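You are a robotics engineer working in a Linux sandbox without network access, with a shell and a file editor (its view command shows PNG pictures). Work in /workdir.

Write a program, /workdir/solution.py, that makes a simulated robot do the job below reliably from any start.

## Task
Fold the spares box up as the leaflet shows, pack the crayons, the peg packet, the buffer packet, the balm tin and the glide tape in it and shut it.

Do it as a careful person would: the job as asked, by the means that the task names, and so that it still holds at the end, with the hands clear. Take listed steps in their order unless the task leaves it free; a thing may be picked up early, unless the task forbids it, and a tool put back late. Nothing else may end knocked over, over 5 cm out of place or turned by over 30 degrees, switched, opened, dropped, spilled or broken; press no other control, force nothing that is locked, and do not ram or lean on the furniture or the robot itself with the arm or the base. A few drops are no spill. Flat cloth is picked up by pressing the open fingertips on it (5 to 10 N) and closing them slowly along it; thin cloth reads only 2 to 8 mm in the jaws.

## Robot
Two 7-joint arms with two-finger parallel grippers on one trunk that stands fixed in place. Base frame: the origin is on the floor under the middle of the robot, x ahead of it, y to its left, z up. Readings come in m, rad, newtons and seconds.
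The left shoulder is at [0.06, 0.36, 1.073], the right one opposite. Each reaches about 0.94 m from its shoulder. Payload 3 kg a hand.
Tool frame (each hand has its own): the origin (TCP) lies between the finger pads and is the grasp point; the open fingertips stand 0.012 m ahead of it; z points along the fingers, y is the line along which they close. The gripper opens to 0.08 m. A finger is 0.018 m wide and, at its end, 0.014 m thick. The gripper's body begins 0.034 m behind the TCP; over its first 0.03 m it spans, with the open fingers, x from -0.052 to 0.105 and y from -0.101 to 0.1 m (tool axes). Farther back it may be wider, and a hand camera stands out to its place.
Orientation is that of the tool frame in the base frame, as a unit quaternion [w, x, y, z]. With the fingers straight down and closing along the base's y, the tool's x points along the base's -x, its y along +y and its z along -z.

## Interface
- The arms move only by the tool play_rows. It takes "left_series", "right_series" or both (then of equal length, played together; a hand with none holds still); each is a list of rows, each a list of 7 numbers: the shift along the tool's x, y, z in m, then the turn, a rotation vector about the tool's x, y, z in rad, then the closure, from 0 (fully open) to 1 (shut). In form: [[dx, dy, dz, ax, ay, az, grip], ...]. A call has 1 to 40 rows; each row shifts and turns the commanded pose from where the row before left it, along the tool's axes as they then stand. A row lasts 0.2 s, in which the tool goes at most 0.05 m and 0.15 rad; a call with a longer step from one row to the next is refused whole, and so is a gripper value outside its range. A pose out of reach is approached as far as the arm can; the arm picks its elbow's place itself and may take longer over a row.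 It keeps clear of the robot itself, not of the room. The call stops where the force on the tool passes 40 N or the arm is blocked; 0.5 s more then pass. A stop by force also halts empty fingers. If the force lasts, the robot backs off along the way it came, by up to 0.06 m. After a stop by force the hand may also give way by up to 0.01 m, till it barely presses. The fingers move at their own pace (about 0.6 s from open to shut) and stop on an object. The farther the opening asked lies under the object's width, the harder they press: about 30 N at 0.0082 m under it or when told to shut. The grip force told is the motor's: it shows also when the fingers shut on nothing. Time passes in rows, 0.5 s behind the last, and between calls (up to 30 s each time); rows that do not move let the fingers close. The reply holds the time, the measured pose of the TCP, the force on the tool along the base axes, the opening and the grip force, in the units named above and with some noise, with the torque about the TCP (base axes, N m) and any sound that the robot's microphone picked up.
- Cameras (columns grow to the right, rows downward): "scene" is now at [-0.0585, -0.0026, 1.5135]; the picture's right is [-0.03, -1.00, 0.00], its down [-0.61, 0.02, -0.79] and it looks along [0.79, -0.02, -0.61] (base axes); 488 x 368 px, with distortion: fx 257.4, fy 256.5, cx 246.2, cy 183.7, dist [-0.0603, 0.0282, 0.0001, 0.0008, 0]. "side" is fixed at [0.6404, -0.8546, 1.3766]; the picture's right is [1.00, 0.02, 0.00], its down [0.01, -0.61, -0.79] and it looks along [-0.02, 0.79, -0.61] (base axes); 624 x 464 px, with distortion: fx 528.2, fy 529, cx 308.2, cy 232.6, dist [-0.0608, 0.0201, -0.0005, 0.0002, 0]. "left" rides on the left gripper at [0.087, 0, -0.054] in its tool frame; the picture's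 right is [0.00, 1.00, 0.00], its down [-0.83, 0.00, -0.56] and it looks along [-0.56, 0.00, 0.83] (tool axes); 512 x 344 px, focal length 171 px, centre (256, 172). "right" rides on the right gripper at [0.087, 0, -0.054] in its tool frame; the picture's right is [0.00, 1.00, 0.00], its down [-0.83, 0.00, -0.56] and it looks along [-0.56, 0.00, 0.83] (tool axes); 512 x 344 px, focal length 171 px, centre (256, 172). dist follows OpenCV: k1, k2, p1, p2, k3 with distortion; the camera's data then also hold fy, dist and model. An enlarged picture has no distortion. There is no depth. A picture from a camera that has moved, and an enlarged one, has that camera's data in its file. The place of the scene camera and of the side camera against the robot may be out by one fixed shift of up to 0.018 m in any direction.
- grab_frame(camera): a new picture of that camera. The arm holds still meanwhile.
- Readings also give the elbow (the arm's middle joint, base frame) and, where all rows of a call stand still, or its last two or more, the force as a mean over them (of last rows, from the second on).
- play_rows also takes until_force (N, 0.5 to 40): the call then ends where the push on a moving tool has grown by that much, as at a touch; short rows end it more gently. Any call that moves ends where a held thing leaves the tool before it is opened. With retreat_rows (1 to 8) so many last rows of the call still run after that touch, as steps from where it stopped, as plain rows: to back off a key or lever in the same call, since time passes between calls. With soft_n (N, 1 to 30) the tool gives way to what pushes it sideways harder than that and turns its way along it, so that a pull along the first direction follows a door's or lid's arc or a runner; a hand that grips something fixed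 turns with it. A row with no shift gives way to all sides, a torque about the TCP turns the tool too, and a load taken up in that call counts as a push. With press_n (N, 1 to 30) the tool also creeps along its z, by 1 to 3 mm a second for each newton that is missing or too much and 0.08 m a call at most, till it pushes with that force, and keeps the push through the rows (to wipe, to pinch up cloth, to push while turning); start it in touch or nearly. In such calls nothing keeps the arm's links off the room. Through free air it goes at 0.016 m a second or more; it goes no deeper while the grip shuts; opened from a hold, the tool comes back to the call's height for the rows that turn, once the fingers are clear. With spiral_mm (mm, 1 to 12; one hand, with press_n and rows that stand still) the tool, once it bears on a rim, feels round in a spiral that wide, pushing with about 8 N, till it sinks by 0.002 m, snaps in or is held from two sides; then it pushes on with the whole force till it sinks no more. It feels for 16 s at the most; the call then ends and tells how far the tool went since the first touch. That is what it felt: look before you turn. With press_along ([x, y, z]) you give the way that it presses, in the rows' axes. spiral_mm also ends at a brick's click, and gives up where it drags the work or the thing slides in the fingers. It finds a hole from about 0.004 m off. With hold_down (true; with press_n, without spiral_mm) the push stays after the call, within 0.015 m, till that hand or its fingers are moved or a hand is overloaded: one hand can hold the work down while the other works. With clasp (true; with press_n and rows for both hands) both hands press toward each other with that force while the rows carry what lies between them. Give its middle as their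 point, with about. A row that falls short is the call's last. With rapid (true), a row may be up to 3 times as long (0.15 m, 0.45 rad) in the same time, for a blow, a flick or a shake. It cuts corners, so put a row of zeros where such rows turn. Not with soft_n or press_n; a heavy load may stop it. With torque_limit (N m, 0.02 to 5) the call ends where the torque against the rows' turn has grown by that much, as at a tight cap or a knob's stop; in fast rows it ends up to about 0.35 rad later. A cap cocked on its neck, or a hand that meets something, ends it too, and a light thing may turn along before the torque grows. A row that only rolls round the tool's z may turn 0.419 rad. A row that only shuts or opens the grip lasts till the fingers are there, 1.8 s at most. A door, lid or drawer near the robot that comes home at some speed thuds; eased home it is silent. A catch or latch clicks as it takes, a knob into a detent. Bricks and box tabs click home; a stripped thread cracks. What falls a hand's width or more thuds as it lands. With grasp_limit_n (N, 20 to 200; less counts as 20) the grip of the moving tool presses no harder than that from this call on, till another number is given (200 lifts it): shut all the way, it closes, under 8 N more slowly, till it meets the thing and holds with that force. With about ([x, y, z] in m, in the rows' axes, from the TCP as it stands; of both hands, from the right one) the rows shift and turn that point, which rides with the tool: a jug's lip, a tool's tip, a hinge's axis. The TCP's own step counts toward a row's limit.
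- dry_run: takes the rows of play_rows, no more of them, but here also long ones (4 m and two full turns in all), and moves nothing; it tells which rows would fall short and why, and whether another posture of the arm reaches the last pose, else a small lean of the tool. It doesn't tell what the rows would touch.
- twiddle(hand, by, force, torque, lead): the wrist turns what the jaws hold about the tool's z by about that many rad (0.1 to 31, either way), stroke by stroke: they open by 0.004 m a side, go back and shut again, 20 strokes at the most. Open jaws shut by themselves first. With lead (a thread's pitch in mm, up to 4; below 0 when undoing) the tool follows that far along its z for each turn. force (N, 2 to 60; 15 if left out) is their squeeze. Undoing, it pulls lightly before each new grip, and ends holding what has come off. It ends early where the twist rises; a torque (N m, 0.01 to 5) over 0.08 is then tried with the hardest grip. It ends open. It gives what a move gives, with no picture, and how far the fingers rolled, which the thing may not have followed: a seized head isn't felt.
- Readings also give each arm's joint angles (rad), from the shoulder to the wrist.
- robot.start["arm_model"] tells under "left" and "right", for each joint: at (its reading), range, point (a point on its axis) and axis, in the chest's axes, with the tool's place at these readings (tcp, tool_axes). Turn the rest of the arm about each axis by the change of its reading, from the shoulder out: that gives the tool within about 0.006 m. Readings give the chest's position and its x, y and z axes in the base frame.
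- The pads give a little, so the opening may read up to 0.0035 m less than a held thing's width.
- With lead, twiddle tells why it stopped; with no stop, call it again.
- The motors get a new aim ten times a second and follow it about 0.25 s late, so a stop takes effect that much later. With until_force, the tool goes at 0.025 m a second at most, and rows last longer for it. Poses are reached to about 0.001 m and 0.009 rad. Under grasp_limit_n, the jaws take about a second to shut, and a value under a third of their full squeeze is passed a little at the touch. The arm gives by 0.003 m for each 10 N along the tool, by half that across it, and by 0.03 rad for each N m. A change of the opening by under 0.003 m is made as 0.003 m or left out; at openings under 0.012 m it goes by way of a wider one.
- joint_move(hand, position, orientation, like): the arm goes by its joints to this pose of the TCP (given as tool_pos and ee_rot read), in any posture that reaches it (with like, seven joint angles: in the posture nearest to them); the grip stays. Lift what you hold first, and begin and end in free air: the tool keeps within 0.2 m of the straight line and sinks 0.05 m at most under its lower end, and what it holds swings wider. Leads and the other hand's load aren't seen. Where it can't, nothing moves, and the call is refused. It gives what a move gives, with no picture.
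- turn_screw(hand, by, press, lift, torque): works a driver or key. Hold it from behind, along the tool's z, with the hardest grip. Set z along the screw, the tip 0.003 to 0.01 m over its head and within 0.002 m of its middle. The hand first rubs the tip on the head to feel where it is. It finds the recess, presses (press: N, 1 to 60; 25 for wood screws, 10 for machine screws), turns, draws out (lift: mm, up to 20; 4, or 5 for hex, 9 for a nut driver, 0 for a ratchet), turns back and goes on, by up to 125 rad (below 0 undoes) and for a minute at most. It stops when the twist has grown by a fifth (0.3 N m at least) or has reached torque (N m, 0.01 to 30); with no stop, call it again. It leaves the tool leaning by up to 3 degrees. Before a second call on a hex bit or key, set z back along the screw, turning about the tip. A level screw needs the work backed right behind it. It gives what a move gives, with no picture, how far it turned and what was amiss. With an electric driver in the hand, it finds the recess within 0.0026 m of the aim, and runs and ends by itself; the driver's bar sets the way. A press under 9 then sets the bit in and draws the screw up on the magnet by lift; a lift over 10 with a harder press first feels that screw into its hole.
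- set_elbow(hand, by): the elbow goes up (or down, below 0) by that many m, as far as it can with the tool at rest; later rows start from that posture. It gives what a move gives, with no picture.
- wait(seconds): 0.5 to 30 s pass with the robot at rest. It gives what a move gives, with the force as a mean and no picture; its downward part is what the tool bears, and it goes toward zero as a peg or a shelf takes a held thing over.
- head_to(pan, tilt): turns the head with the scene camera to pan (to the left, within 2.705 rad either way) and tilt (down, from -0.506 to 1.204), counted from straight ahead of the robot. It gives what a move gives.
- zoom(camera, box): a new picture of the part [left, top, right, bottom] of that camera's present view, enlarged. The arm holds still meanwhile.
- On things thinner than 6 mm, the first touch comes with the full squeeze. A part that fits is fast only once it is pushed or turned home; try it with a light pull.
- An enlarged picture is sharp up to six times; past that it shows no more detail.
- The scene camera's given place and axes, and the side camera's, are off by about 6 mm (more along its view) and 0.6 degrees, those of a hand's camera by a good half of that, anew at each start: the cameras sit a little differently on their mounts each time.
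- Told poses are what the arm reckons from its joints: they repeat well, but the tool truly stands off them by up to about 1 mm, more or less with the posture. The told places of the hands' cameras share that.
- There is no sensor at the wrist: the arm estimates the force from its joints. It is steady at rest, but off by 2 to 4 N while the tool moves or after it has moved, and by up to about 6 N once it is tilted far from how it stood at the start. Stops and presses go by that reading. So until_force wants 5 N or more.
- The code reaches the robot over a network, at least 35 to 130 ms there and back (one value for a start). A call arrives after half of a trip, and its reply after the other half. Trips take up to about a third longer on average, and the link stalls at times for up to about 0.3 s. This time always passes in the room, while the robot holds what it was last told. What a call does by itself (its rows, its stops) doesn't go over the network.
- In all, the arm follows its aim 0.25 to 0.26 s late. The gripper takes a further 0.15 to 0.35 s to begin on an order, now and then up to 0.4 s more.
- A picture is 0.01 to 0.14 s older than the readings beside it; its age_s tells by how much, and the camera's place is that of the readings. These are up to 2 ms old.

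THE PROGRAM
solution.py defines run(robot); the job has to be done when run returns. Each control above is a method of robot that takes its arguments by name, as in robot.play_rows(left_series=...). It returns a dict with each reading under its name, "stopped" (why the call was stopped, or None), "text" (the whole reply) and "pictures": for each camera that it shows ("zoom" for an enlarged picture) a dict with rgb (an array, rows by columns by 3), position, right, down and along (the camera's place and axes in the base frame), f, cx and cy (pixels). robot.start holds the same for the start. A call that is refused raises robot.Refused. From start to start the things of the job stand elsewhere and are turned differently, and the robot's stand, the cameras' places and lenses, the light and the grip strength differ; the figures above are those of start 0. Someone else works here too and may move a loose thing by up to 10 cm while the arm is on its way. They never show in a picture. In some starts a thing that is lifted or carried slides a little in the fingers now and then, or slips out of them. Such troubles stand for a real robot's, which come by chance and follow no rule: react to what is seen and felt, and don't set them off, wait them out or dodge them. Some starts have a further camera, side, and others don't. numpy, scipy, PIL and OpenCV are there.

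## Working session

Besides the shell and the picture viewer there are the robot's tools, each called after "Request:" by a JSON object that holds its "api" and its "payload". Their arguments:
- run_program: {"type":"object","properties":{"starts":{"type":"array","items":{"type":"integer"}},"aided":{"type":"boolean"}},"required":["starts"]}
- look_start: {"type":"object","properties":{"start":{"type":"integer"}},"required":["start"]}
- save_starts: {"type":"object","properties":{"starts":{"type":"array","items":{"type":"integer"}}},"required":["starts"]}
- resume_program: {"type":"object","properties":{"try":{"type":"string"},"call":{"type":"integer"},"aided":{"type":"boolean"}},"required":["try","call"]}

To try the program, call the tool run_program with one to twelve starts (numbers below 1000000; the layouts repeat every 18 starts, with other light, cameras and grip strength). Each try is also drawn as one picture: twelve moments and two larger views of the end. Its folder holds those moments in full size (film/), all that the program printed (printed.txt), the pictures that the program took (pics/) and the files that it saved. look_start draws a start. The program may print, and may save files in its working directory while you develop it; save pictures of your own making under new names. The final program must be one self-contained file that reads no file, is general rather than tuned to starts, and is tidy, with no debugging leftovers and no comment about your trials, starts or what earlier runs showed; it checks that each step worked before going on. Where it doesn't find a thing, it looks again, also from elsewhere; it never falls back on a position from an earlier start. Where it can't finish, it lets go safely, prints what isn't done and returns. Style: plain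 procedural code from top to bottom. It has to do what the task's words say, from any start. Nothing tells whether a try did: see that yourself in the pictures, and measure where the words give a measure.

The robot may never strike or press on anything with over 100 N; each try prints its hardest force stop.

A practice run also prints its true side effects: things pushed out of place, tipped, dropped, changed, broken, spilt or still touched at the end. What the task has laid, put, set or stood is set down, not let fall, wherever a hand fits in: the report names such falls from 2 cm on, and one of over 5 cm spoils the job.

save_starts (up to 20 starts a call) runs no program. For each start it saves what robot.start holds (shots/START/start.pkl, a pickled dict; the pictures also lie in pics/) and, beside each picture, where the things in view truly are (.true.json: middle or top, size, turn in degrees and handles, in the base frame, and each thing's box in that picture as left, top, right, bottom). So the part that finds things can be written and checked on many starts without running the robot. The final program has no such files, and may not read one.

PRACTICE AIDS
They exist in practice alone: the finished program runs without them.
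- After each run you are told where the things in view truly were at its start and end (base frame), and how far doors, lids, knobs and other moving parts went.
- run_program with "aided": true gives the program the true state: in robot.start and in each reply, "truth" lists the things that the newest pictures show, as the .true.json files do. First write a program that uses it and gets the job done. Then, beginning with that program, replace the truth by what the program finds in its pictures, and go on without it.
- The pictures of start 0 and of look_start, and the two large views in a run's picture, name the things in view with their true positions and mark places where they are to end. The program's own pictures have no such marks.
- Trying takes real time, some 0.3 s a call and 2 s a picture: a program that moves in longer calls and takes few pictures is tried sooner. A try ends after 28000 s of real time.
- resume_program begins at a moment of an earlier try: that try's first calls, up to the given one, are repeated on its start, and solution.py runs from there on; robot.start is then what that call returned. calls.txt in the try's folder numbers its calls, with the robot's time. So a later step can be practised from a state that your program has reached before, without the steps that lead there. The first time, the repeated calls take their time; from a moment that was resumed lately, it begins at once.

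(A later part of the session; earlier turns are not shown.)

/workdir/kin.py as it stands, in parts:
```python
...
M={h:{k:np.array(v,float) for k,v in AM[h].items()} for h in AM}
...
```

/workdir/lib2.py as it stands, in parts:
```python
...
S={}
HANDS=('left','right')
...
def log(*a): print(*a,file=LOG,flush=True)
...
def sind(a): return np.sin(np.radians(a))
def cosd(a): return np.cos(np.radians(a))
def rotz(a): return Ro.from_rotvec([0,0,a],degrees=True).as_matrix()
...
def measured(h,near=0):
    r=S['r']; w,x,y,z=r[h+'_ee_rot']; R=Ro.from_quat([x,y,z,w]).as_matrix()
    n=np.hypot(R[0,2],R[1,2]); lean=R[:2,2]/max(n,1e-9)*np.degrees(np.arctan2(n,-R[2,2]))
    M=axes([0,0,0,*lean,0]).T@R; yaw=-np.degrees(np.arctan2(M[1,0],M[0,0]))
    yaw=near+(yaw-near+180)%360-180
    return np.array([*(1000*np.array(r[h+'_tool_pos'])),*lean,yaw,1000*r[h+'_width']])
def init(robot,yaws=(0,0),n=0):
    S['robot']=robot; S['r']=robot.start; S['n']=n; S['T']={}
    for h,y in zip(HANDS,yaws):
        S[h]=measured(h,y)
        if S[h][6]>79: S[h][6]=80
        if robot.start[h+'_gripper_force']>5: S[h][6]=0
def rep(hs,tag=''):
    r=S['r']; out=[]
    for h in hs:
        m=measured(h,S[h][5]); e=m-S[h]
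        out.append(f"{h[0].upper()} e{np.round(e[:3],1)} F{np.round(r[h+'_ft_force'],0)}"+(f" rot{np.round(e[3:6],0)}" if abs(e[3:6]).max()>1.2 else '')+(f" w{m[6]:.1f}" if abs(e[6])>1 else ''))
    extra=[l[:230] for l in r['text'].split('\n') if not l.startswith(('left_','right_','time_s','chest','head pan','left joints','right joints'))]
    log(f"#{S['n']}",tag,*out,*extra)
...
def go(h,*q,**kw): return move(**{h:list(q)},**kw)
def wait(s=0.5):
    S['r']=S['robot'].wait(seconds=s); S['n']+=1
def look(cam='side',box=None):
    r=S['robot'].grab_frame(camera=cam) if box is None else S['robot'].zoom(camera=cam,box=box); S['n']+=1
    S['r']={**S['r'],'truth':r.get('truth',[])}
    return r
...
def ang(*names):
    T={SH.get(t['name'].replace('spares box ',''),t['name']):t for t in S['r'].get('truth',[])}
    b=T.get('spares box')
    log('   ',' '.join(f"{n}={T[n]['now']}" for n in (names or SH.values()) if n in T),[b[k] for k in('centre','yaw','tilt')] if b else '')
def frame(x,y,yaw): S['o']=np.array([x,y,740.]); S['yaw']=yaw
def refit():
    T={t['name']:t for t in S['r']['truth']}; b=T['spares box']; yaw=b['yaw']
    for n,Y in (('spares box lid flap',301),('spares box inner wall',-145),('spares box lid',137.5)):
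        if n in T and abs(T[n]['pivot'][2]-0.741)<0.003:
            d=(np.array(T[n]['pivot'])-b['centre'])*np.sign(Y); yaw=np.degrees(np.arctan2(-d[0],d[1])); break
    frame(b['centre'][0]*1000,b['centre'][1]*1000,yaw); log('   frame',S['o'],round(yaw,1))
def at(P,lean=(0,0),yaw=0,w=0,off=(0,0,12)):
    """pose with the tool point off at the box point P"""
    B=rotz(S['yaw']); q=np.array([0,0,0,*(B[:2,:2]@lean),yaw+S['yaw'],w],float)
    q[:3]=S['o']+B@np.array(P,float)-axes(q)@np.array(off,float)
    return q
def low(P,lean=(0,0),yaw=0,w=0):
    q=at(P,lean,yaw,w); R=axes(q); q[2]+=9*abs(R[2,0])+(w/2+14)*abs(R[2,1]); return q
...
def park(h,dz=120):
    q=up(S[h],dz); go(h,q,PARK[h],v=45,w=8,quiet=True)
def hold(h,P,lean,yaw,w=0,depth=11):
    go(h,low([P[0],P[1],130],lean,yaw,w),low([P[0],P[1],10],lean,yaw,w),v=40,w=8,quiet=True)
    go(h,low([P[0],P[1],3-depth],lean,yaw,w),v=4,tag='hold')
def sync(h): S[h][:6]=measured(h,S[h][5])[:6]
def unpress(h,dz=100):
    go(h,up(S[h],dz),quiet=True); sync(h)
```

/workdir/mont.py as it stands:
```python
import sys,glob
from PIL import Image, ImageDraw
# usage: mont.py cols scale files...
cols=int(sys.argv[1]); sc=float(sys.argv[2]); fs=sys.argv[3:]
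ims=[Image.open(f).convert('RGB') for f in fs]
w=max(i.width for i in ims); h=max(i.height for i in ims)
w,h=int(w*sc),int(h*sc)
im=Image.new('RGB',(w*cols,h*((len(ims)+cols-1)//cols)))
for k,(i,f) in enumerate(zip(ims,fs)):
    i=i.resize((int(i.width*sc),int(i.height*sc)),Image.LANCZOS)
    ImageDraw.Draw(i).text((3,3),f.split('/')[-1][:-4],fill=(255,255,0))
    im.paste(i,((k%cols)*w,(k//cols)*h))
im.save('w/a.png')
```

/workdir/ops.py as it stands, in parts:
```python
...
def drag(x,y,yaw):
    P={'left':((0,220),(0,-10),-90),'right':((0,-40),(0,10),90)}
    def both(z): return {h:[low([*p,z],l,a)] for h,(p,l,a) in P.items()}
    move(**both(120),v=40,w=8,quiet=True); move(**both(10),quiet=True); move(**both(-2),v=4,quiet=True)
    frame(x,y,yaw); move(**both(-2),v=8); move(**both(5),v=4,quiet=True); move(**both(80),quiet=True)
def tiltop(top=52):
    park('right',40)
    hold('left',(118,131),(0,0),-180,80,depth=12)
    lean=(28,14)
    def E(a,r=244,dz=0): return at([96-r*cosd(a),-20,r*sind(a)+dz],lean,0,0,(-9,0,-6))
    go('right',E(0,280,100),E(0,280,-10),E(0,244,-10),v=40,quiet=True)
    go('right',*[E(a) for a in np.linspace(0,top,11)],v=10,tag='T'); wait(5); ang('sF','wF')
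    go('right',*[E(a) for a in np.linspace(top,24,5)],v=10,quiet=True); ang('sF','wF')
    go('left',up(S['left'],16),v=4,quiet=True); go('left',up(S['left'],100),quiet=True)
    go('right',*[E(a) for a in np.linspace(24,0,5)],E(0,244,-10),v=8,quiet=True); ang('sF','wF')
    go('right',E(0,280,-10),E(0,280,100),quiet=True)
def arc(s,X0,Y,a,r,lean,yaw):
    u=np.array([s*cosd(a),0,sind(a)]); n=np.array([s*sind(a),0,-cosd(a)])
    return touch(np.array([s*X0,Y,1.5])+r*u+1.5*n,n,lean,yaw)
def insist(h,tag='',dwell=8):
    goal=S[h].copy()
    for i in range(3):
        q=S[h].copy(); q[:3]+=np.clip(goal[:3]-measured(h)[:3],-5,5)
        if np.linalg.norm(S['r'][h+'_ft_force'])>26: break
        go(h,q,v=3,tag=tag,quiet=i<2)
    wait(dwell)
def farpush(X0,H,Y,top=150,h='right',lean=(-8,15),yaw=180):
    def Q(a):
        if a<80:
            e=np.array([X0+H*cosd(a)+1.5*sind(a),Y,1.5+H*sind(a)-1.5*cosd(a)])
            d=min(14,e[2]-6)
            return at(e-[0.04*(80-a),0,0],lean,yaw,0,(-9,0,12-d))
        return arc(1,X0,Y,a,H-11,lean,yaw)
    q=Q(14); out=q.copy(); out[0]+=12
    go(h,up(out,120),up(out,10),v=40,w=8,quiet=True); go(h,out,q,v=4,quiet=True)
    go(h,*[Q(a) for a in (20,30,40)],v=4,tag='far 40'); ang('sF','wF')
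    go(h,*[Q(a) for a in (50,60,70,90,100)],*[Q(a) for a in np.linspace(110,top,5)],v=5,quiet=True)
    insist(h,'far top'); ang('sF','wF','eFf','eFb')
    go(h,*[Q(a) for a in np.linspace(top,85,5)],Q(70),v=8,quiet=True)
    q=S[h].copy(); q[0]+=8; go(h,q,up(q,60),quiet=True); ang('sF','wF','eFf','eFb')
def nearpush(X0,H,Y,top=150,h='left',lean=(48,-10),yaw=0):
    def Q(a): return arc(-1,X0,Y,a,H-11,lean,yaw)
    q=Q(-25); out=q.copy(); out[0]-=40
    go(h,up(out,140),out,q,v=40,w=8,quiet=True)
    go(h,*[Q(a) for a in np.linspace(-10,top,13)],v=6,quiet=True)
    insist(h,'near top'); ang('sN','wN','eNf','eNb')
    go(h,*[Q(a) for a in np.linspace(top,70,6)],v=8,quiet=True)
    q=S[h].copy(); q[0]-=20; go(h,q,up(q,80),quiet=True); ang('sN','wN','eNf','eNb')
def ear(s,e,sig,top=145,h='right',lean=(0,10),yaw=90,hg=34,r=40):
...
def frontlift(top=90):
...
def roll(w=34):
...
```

```bash
cd /workdir; python - <<'EOF'
s=open('/workdir/lib2.py').read()
i=s.index("def hold("); j=s.index("def sync(")
s=s[:i]+'''def force(h): return np.array(S['r'][h+'_ft_force'])
def hold(h,P,lean,yaw,w=0,push=22,z=3):
    go(h,low([P[0],P[1],130],lean,yaw,w),low([P[0],P[1],z+12],lean,yaw,w),v=40,w=8,quiet=True)
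    go(h,low([P[0],P[1],z+3],lean,yaw,w),v=4,quiet=True); F0=force(h)
    q=low([P[0],P[1],z-7],lean,yaw,w); d=q[:2]-[60,360 if h=='left' else -360]; q[:2]-=1.8*d/np.linalg.norm(d)
    go(h,q,v=4,quiet=True)
    for k in range(2):
        F=force(h)-F0; q=S[h].copy(); dz=np.clip((push-F[2])/2.6,-4,4)
        q[2]-=dz; q[:2]+=np.clip(F[:2]/5,-2,2)-0.25*dz*d/np.linalg.norm(d)
        go(h,q,v=4,quiet=k==0,tag=f'hold F0{np.round(F0)}')
'''+s[j:]
open('/workdir/lib2.py','w').write(s)
s=open('/workdir/ops.py').read()
s=s.replace(",80,depth=12)",",80,push=26)")
i=s.index("def insist("); j=s.index("def farpush(")
s=s[:i]+'''def insist(h,n,tag='',dwell=8):
    goal=S[h].copy(); n=rotz(S['yaw'])@np.array(n)
    for i in range(3):
        q=S[h].copy(); q[:3]+=n*np.clip((goal[:3]-measured(h)[:3])@n,-5,5)
        if np.linalg.norm(force(h))>26: break
        go(h,q,v=3,tag=tag,quiet=i<2)
    wait(dwell)
'''+s[j:]
s=s.replace("insist(h,'far top')","insist(h,[sind(top),0,-cosd(top)],'far top')").replace("insist(h,'near top')","insist(h,[-sind(top),0,-cosd(top)],'near top')")
open('/workdir/ops.py','w').write(s)
EOF
cat lib2.py ops.py > solution.py; cat >> solution.py <<'EOF'
def run(robot):
    init(robot); refit()
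    drag(562,-125,0); refit()
    tiltop(); park('right',10); look('scene'); refit()
    hold('left',(-15,35),(15,0),0,70)
    farpush(96,52,-30)
    park('right'); park('left'); refit()
    hold('right',(25,-30),(8,0),180,70)
    nearpush(96,52,30)
    park('left',20); unpress('right',120); go('right',at([0,-120,150],(0,10),90),quiet=True); look('scene'); refit()
    hold('left',(0,250),(0,-20),-90,70)
    for s,e in ((1,-1),(-1,-1),(-1,1),(1,1)): ear(s,e,88)
    park('right'); unpress('left'); look('side'); refit()
    hold('left',(-10,40),(0,0),0,60)
    frontlift()
    unpress('left',100); refit()
    hold('left',(0,122),(0,-35),90,70)
    roll()
    park('right'); look('side',[150,150,450,370]); ang()
EOF
```

```text
(no output)
```

Request:
{"api": "run_program", "payload": {"starts": [2], "aided": true}}

```text
start 2: the program crashed; ended at 80 s after 31 calls; force stops 1, the hardest at 40 N; side effects: spares box is still touched; spares box right side is still touched; picture: runs/024_start2/film.png
truly, at the start (base frame, m): spares box middle [0.697, -0.125, 0.741], turned 2.0 degrees; crayons middle [0.639, 0.299, 0.749], turned 6.0 degrees; spares box inside top [0.697, -0.123, 0.743], turned 2.0 degrees; peg packet middle [0.811, 0.279, 0.75], turned -116.0 degrees; buffer packet middle [0.607, -0.393, 0.749], turned -69.0 degrees; balm tin middle [0.718, -0.372, 0.75], turned -72.0 degrees; glide tape middle [0.816, -0.428, 0.749], turned -102.0 degrees; spares box lid flap middle [0.688, 0.197, 0.741], turned to 0.0 degrees (shut 90.0, open 0.0); spares box lid middle [0.691, 0.094, 0.741], turned to 0.0 degrees (shut 90.0, open 0.0); spares box left lid wing middle [0.579, 0.094, 0.741], turned to 0.0 degrees (shut 90.0, open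 0.0); spares box right lid wing middle [0.802, 0.101, 0.741], turned to 0.0 degrees (shut 90.0, open 0.0); spares box left front ear middle [0.578, -0.241, 0.741], turned to -0.0 degrees (shut 90.0, open 0.0); spares box back wall middle [0.694, -0.013, 0.741], turned to -0.0 degrees (shut 90.0, open 0.0); spares box left back ear middle [0.572, -0.017, 0.741], turned to 0.0 degrees (shut 90.0, open 0.0); spares box right back ear middle [0.816, -0.01, 0.741], turned to 0.0 degrees (shut 90.0, open 0.0); spares box inner wall middle [0.702, -0.294, 0.741], turned to -0.0 degrees (shut 90.0, open 0.0)
truly, at the end (base frame, m): spares box middle [0.561, -0.122, 0.742], turned -1.0 degrees; crayons middle [0.639, 0.299, 0.749], turned 6.0 degrees; spares box inside top [0.561, -0.12, 0.744], turned -1.0 degrees; peg packet middle [0.811, 0.279, 0.75], turned -116.0 degrees; buffer packet middle [0.607, -0.393, 0.749], turned -69.0 degrees; balm tin middle [0.718, -0.372, 0.75], turned -72.0 degrees; glide tape middle [0.816, -0.428, 0.749], turned -102.0 degrees; spares box right side middle [0.672, -0.123, 0.766], turned to 55.8 degrees (shut 90.0, open 0.0); spares box back wall middle [0.562, -0.01, 0.742], turned to 0.0 degrees (shut 90.0, open 0.0); spares box right front ear middle [0.671, -0.235, 0.766], turned to 0.0 degrees (shut 90.0, open 0.0); spares box left side middle [0.439, -0.121, 0.74], turned to 1.2 degrees (shut 90.0, open 0.0); spares box right back ear middle [0.672, -0.011, 0.766], turned to 1.3 degrees (shut 90.0, open 0.0); spares box front wall middle [0.56, -0.234, 0.742], turned to 0.0 degrees (shut 90.0, open 0.0); spares box left back ear middle [0.44, -0.009, 0.74], turned to 0.0 degrees (shut 90.0, open 0.0); spares box wall top middle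 [0.56, -0.263, 0.742], turned to -0.0 degrees (shut 90.0, open 0.0); spares box lid middle [0.563, 0.097, 0.742], turned to -0.0 degrees (shut 90.0, open 0.0)
truly, parts that move: spares box lid flap turns from 90 (shut) to 0 (open) degrees: 0 at the start, 0 to 0 on the way, 0 at the end; spares box lid turns from 90 (shut) to 0 (open) degrees: 0 at the start, 0 to 1.6 on the way, -0 at the end; spares box left lid wing turns from 90 (shut) to 0 (open) degrees: 0 at the start, 0 to 0 on the way, 0 at the end; spares box right lid wing turns from 90 (shut) to 0 (open) degrees: 0 at the start, 0 to 45.2 on the way, 21.2 at the end; spares box left front ear turns from 90 (shut) to 0 (open) degrees: -0 at the start, -0 to -0 on the way, 0 at the end; spares box back wall turns from 90 (shut) to 0 (open) degrees: -0 at the start, -0.1 to 1.8 on the way, 0 at the end; spares box left back ear turns from 90 (shut) to 0 (open) degrees: 0 at the start, 0 to 0 on the way, 0 at the end; spares box right back ear turns from 90 (shut) to 0 (open) degrees: 0 at the start, 0 to 1.8 on the way, 1.3 at the end
stopped
```

```bash
cd /workdir; ./L 300
```

```text
runs/024_start2
 frame [ 697. -125. 740.] 1.7
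#4 L e[4.1 0.7 5.5] F[ 8. 2. 11.] R e[ 2.5 -0.8 5.2] F[ 6. -0. 9.]
 frame [ 576. -126. 740.] 0.8
#12 hold F0[0. 0. 1.] L e[ 4.5 -2. 14.2] F[ 1. 0. 23.]
#14 T R e[-1.6 -0.2 -0.2] F[-2. 2. 0.]
 sF=48.7 wF=45.2 [[0.614, -0.126, 0.817], 1.0, 49]
 sF=22.6 wF=20.6 [[0.586, -0.126, 0.781], 1.0, 23]
 sF=23.3 wF=21.2 [[0.584, -0.125, 0.742], 3.0, 0]
 frame [ 584. -125. 740.] 2.9
#27 hold F0[-0. 0. 2.] L e[ 2.8 -1.8 12.1] F[ 0. 1. 23.]
#30 far 40 R e[ 0.1 -1.8 -0.1] F[ 5. -1. -1.]
 sF=41.6 [[0.584, -0.125, 0.741], 3.0, 0]
#31 R e[39.5 -9.7 12.8] F[2. 2. 0.] stops so far: 1, the hardest at 40 N stopped in row 11 (l hand): the force on the tool passed its limit at 40 N (the readings are from after the stop); the commanded pose is now the measured one
```

```bash
cd /workdir; ls runs/024_start2/film; tail -5 runs/024_start2/calls.txt; cat runs/024_start2/printed.txt | tail; python mont.py 3 0.8 $(ls runs/024_start2/film/* | tail -6)
```

```text
00_0s.png
01_6s.png
02_11s.png
03_28s.png
04_35s.png
05_40s.png
06_47s.png
07_53s.png
08_57s.png
09_74s.png
10_80s.png
11_80s.png
27 66.9 s play_rows
28 73.5 s play_rows
29 75.4 s play_rows
30 77.2 s play_rows
31 80.2 s play_rows
stopped
```

View /workdir/w/a.png

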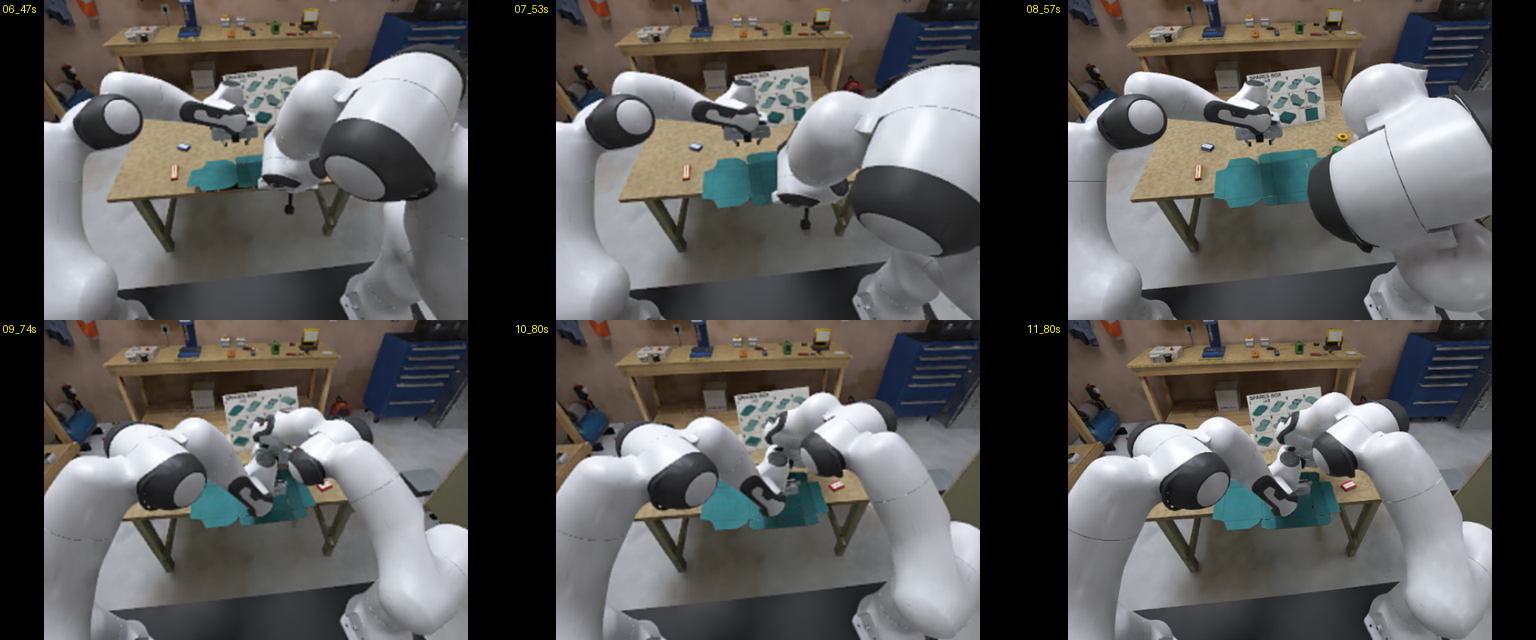

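```bash
cd /workdir; cat lib2.py ops.py > solution.py; cat >> solution.py <<'EOF'
def run(robot):
    init(robot,(0,180),30); frame(584,-125,2.9)
    X0,H,Y,h,lean,yaw=96,52,-30,'right',(-8,15),180
    def Q(a):
        if a<80:
            e=np.array([X0+H*cosd(a)+1.5*sind(a),Y,1.5+H*sind(a)-1.5*cosd(a)])
            d=min(14,e[2]-6)
            return at(e-[0.04*(80-a),0,0],lean,yaw,0,(-9,0,12-d))
        return arc(1,X0,Y,a,H-11,lean,yaw)
    S['right']=Q(40)
    for a in (50,60,70,90,100,110,120):
        go(h,Q(a),v=5,quiet=True); rep(HANDS,a); ang('sF','h4','h1','sN'); log(S['r']['left_joint angles'])
EOF
```

```text
(no output)
```

Request:
{"api": "resume_program", "payload": {"try": "024_start2", "call": 30, "aided": true}}

```text
start 2: the program ran to its end; ended at 85 s after 7 calls; force stops 0; side effects: spares box is still touched; spares box right side is still touched; picture: runs/025_start2/film.png
truly, at the start (base frame, m): spares box middle [0.697, -0.125, 0.741], turned 2.0 degrees; crayons middle [0.639, 0.299, 0.749], turned 6.0 degrees; spares box inside top [0.697, -0.123, 0.743], turned 2.0 degrees; peg packet middle [0.811, 0.279, 0.75], turned -116.0 degrees; buffer packet middle [0.607, -0.393, 0.749], turned -69.0 degrees; balm tin middle [0.718, -0.372, 0.75], turned -72.0 degrees; glide tape middle [0.816, -0.428, 0.749], turned -102.0 degrees; spares box lid flap middle [0.688, 0.197, 0.741], turned to 0.0 degrees (shut 90.0, open 0.0); spares box lid middle [0.691, 0.094, 0.741], turned to 0.0 degrees (shut 90.0, open 0.0); spares box left lid wing middle [0.579, 0.094, 0.741], turned to 0.0 degrees (shut 90.0, open 0.0); spares box right lid wing middle [0.802, 0.101, 0.741], turned to 0.0 degrees (shut 90.0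, open 0.0); spares box left front ear middle [0.578, -0.241, 0.741], turned to -0.0 degrees (shut 90.0, open 0.0); spares box back wall middle [0.694, -0.013, 0.741], turned to -0.0 degrees (shut 90.0, open 0.0); spares box left back ear middle [0.572, -0.017, 0.741], turned to 0.0 degrees (shut 90.0, open 0.0); spares box right back ear middle [0.816, -0.01, 0.741], turned to 0.0 degrees (shut 90.0, open 0.0); spares box inner wall middle [0.702, -0.294, 0.741], turned to -0.0 degrees (shut 90.0, open 0.0)
truly, at the end (base frame, m): spares box middle [0.583, -0.125, 0.741], turned 3.0 degrees; crayons middle [0.639, 0.299, 0.749], turned 6.0 degrees; spares box inside top [0.583, -0.123, 0.743], turned 3.0 degrees; peg packet middle [0.811, 0.279, 0.75], turned -116.0 degrees; buffer packet middle [0.607, -0.393, 0.749], turned -69.0 degrees; balm tin middle [0.718, -0.372, 0.75], turned -72.0 degrees; glide tape middle [0.816, -0.428, 0.749], turned -102.0 degrees; spares box right side middle [0.667, -0.121, 0.764], turned to 118.7 degrees (shut 90.0, open 0.0); spares box back wall middle [0.578, -0.013, 0.741], turned to 0.0 degrees (shut 90.0, open 0.0); spares box right front ear middle [0.673, -0.234, 0.764], turned to 0.0 degrees (shut 90.0, open 0.0); spares box left side middle [0.461, -0.13, 0.742], turned to 1.3 degrees (shut 90.0, open 0.0); spares box right back ear middle [0.662, -0.01, 0.764], turned to 1.3 degrees (shut 90.0, open 0.0); spares box left back ear middle [0.457, -0.019, 0.742], turned to 0.0 degrees (shut 90.0, open 0.0); spares box front wall middle [0.588, -0.237, 0.742], turned to 0.0 degrees (shut 90.0, open 0.0); spares box wall top middle [0.59, -0.266, 0.742], turned to 0.0 degrees (shut 90.0, open 0.0); spares box inner wall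 middle [0.591, -0.294, 0.742], turned to -0.0 degrees (shut 90.0, open 0.0)
truly, parts that move: spares box lid flap turns from 90 (shut) to 0 (open) degrees: 0 at the start, 0 to 0 on the way, 0 at the end; spares box lid turns from 90 (shut) to 0 (open) degrees: 0 at the start, 0 to 1.6 on the way, -0 at the end; spares box left lid wing turns from 90 (shut) to 0 (open) degrees: 0 at the start, 0 to 0 on the way, 0 at the end; spares box right lid wing turns from 90 (shut) to 0 (open) degrees: 0 at the start, 0 to 45.2 on the way, 21.2 at the end; spares box left front ear turns from 90 (shut) to 0 (open) degrees: -0 at the start, -0 to -0 on the way, 0 at the end; spares box back wall turns from 90 (shut) to 0 (open) degrees: -0 at the start, -0.1 to 1.8 on the way, 0 at the end; spares box left back ear turns from 90 (shut) to 0 (open) degrees: 0 at the start, 0 to 0 on the way, 0 at the end; spares box right back ear turns from 90 (shut) to 0 (open) degrees: 0 at the start, 0 to 1.8 on the way, 1.3 at the end
```

```bash
cd /workdir; ./L 300
```

```text
runs/025_start2
#31 50 L e[0. 0. 0.] F[ 0. 1. 23.] R e[-0.3 -1.8 -0.6] F[ 5. -1. -3.]
 sF=51.4 h4=0.0 h1=0.0 sN=1.3 [[0.584, -0.125, 0.741], 3.0, 0]
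[0.841, 0.812, -0.112, 1.789, -0.3, 0.375, 1.091]
#32 60 L e[0. 0. 0.] F[ 0. 1. 22.] R e[-0.4 -1.9 -0.9] F[ 3. -0. -2.]
 sF=61.2 h4=0.0 h1=0.0 sN=1.3 [[0.584, -0.125, 0.741], 3.0, 0]
[0.841, 0.812, -0.112, 1.789, -0.3, 0.375, 1.091]
#33 70 L e[-0.1 0. 0. ] F[-0. 2. 23.] R e[-0.6 -1.8 -1.3] F[ 5. -0. -2.]
 sF=70.6 h4=0.0 h1=0.0 sN=1.3 [[0.584, -0.125, 0.741], 3.0, 0]
[0.841, 0.812, -0.112, 1.789, -0.3, 0.375, 1.091]
#34 90 L e[-0.3 -0.3 0. ] F[-2. 2. 24.] R e[-0.2 -0.4 0. ] F[ 6. 2. -1.]
 sF=89.4 h4=0.0 h1=0.0 sN=1.3 [[0.583, -0.125, 0.741], 3.0, 0]
[0.84, 0.812, -0.11, 1.789, -0.3, 0.377, 1.086]
#35 100 L e[-0.3 -0.3 0. ] F[-2. 2. 24.] R e[ 1.1 -0.7 1.1] F[5. 2. 1.]
 sF=97.8 h4=0.0 h1=0.0 sN=1.3 [[0.583, -0.125, 0.741], 3.0, 0]
[0.84, 0.812, -0.11, 1.789, -0.3, 0.377, 1.086]
#36 110 L e[-0.3 -0.3 0. ] F[-2. 2. 23.] R e[ 0.8 -1.3 1.1] F[5. 3. 1.]
 sF=107.8 h4=0.0 h1=0.0 sN=1.3 [[0.583, -0.125, 0.741], 3.0, 0]
[0.84, 0.812, -0.11, 1.789, -0.3, 0.377, 1.086]
#37 120 L e[-0.3 -0.3 0. ] F[-2. 2. 24.] R e[ 0.6 -2.9 0.2] F[7. 1. 2.]
 sF=118.7 h4=0.0 h1=0.0 sN=1.3 [[0.583, -0.125, 0.741], 3.0, 0]
[0.84, 0.812, -0.11, 1.789, -0.3, 0.377, 1.086]
```

```bash
cd /workdir; python -c "
from kin import *
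print(M['left']['range'].T); print(M['right']['range'].T)"; cat lib2.py ops.py > solution.py; cat >> solution.py <<'EOF'
def run(robot):
    init(robot,(0,180),30); frame(584,-125,2.9)
    X0,H,Y,h,lean,yaw=96,52,-30,'right',(-8,15),180
    def Q(a):
        if a<80:
            e=np.array([X0+H*cosd(a)+1.5*sind(a),Y,1.5+H*sind(a)-1.5*cosd(a)])
            d=min(14,e[2]-6)
            return at(e-[0.04*(80-a),0,0],lean,yaw,0,(-9,0,12-d))
        return arc(1,X0,Y,a,H-11,lean,yaw)
    S['right']=Q(40)
    try: go(h,*[Q(a) for a in (50,60,70,90,100)],*[Q(a) for a in np.linspace(110,150,5)],v=5)
    except SystemExit: pass
    rep(HANDS); ang('sF','h4','h1','sN'); log(S['r']['text'])
EOF
```

```text
[[-2.862 -1.728 -2.862  0.105 -2.862 -0.576 -3.648]
 [ 2.862  1.728  2.862  3.037  2.862  3.124  2.077]]
[[-2.862 -1.728 -2.862  0.105 -2.862 -0.576 -3.648]
 [ 2.862  1.728  2.862  3.037  2.862  3.124  2.077]]
```

Request:
{"api": "resume_program", "payload": {"try": "024_start2", "call": 30, "aided": true}}

```text
start 2: the program ran to its end; ended at 83 s after 1 calls; force stops 0; side effects: spares box is still touched; spares box right side is still touched; picture: runs/026_start2/film.png
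truly, at the start (base frame, m): spares box middle [0.697, -0.125, 0.741], turned 2.0 degrees; crayons middle [0.639, 0.299, 0.749], turned 6.0 degrees; spares box inside top [0.697, -0.123, 0.743], turned 2.0 degrees; peg packet middle [0.811, 0.279, 0.75], turned -116.0 degrees; buffer packet middle [0.607, -0.393, 0.749], turned -69.0 degrees; balm tin middle [0.718, -0.372, 0.75], turned -72.0 degrees; glide tape middle [0.816, -0.428, 0.749], turned -102.0 degrees; spares box lid flap middle [0.688, 0.197, 0.741], turned to 0.0 degrees (shut 90.0, open 0.0); spares box lid middle [0.691, 0.094, 0.741], turned to 0.0 degrees (shut 90.0, open 0.0); spares box left lid wing middle [0.579, 0.094, 0.741], turned to 0.0 degrees (shut 90.0, open 0.0); spares box right lid wing middle [0.802, 0.101, 0.741], turned to 0.0 degrees (shut 90.0, open 0.0); spares box left front ear middle [0.578, -0.241, 0.741], turned to -0.0 degrees (shut 90.0, open 0.0); spares box back wall middle [0.694, -0.013, 0.741], turned to -0.0 degrees (shut 90.0, open 0.0); spares box left back ear middle [0.572, -0.017, 0.741], turned to 0.0 degrees (shut 90.0, open 0.0); spares box right back ear middle [0.816, -0.01, 0.741], turned to 0.0 degrees (shut 90.0, open 0.0); spares box inner wall middle [0.702, -0.294, 0.741], turned to -0.0 degrees (shut 90.0, open 0.0)
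truly, at the end (base frame, m): spares box middle [0.584, -0.125, 0.741], turned 3.0 degrees; crayons middle [0.639, 0.299, 0.749], turned 6.0 degrees; spares box inside top [0.583, -0.123, 0.743], turned 3.0 degrees; peg packet middle [0.811, 0.279, 0.75], turned -116.0 degrees; buffer packet middle [0.607, -0.393, 0.749], turned -69.0 degrees; balm tin middle [0.718, -0.372, 0.75], turned -72.0 degrees; glide tape middle [0.816, -0.428, 0.749], turned -102.0 degrees; spares box right side middle [0.66, -0.121, 0.758], turned to 139.5 degrees (shut 90.0, open 0.0); spares box back wall middle [0.578, -0.013, 0.741], turned to 0.0 degrees (shut 90.0, open 0.0); spares box right front ear middle [0.669, -0.233, 0.761], turned to -8.6 degrees (shut 90.0, open 0.0); spares box left side middle [0.462, -0.13, 0.742], turned to 1.3 degrees (shut 90.0, open 0.0); spares box front wall middle [0.589, -0.237, 0.741], turned to -0.0 degrees (shut 90.0, open 0.0); spares box right back ear middle [0.658, -0.01, 0.761], turned to -8.6 degrees (shut 90.0, open 0.0); spares box left back ear middle [0.457, -0.019, 0.742], turned to 0.0 degrees (shut 90.0, open 0.0); spares box wall top middle [0.59, -0.266, 0.741], turned to 0.0 degrees (shut 90.0, open 0.0); spares box inner wall middle [0.591, -0.294, 0.742], turned to -0.0 degrees (shut 90.0, open 0.0)
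truly, parts that move: spares box lid flap turns from 90 (shut) to 0 (open) degrees: 0 at the start, 0 to 0 on the way, 0 at the end; spares box lid turns from 90 (shut) to 0 (open) degrees: 0 at the start, 0 to 0 on the way, 0 at the end; spares box left lid wing turns from 90 (shut) to 0 (open) degrees: 0 at the start, 0 to 0 on the way, 0 at the end; spares box right lid wing turns from 90 (shut) to 0 (open) degrees: 0 at the start, 0 to 0 on the way, 0 at the end; spares box left front ear turns from 90 (shut) to 0 (open) degrees: -0 at the start, -0 to -0 on the way, 0 at the end; spares box back wall turns from 90 (shut) to 0 (open) degrees: -0 at the start, -0 to -0 on the way, 0 at the end; spares box left back ear turns from 90 (shut) to 0 (open) degrees: 0 at the start, 0 to 0 on the way, 0 at the end; spares box right back ear turns from 90 (shut) to 0 (open) degrees: 0 at the start, -8.6 to 1.3 on the way, -8.6 at the end
```

```bash
cd /workdir; ./L 400
```

```text
runs/026_start2
#31 R e[ 3.5 -4.9 4.8] F[ 8. -4. 8.]
#31 L e[-0.2 -0.2 0. ] F[-2. 2. 24.] R e[ 3.5 -4.9 4.8] F[ 8. -4. 8.]
 sF=139.3 h4=0.0 h1=-0.0 sN=1.3 [[0.584, -0.125, 0.741], 3.0, 0]
time_s: 82.5
left_tool_pos: [0.5641, -0.0907, 0.7574]
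left_ee_rot: [0.131, -0.022, 0.991, 0.001]
left_ft_force: [-2.3, 2.2, 23.5]
left_wrist_torque: [0.1, 0.2, -0.01]
left_width: 0.0704
left_gripper_force: 0.0
left_joint angles: [0.84, 0.812, -0.11, 1.789, -0.3, 0.377, 1.087]
left_elbow: [0.2579, 0.1529, 1.2309]
right_tool_pos: [0.6605, -0.1466, 0.7817]
right_ee_rot: [-0.128, 0.989, 0.026, -0.068]
right_ft_force: [8.2, -4.2, 7.5]
right_wrist_torque: [-0.12, -0.08, 0.37]
right_width: 0.0
right_gripper_force: 29.8
right_joint angles: [0.667, 0.796, -0.426, 1.74, 0.798, 0.885, -3.433]
right_elbow: [0.3, -0.2148, 1.24]
r joints allow a turn about the tools z of: [5.585, -1.222]
chest position: [-0.0004, -0.0001, 1.0731]
chest axes: [[1.0, 0.0, 0.0004], [0.0, 1.0, 0.0], [-0.0004, 0.0, 1.0]]
head pan, tilt: [-0.105, 0.77]
```

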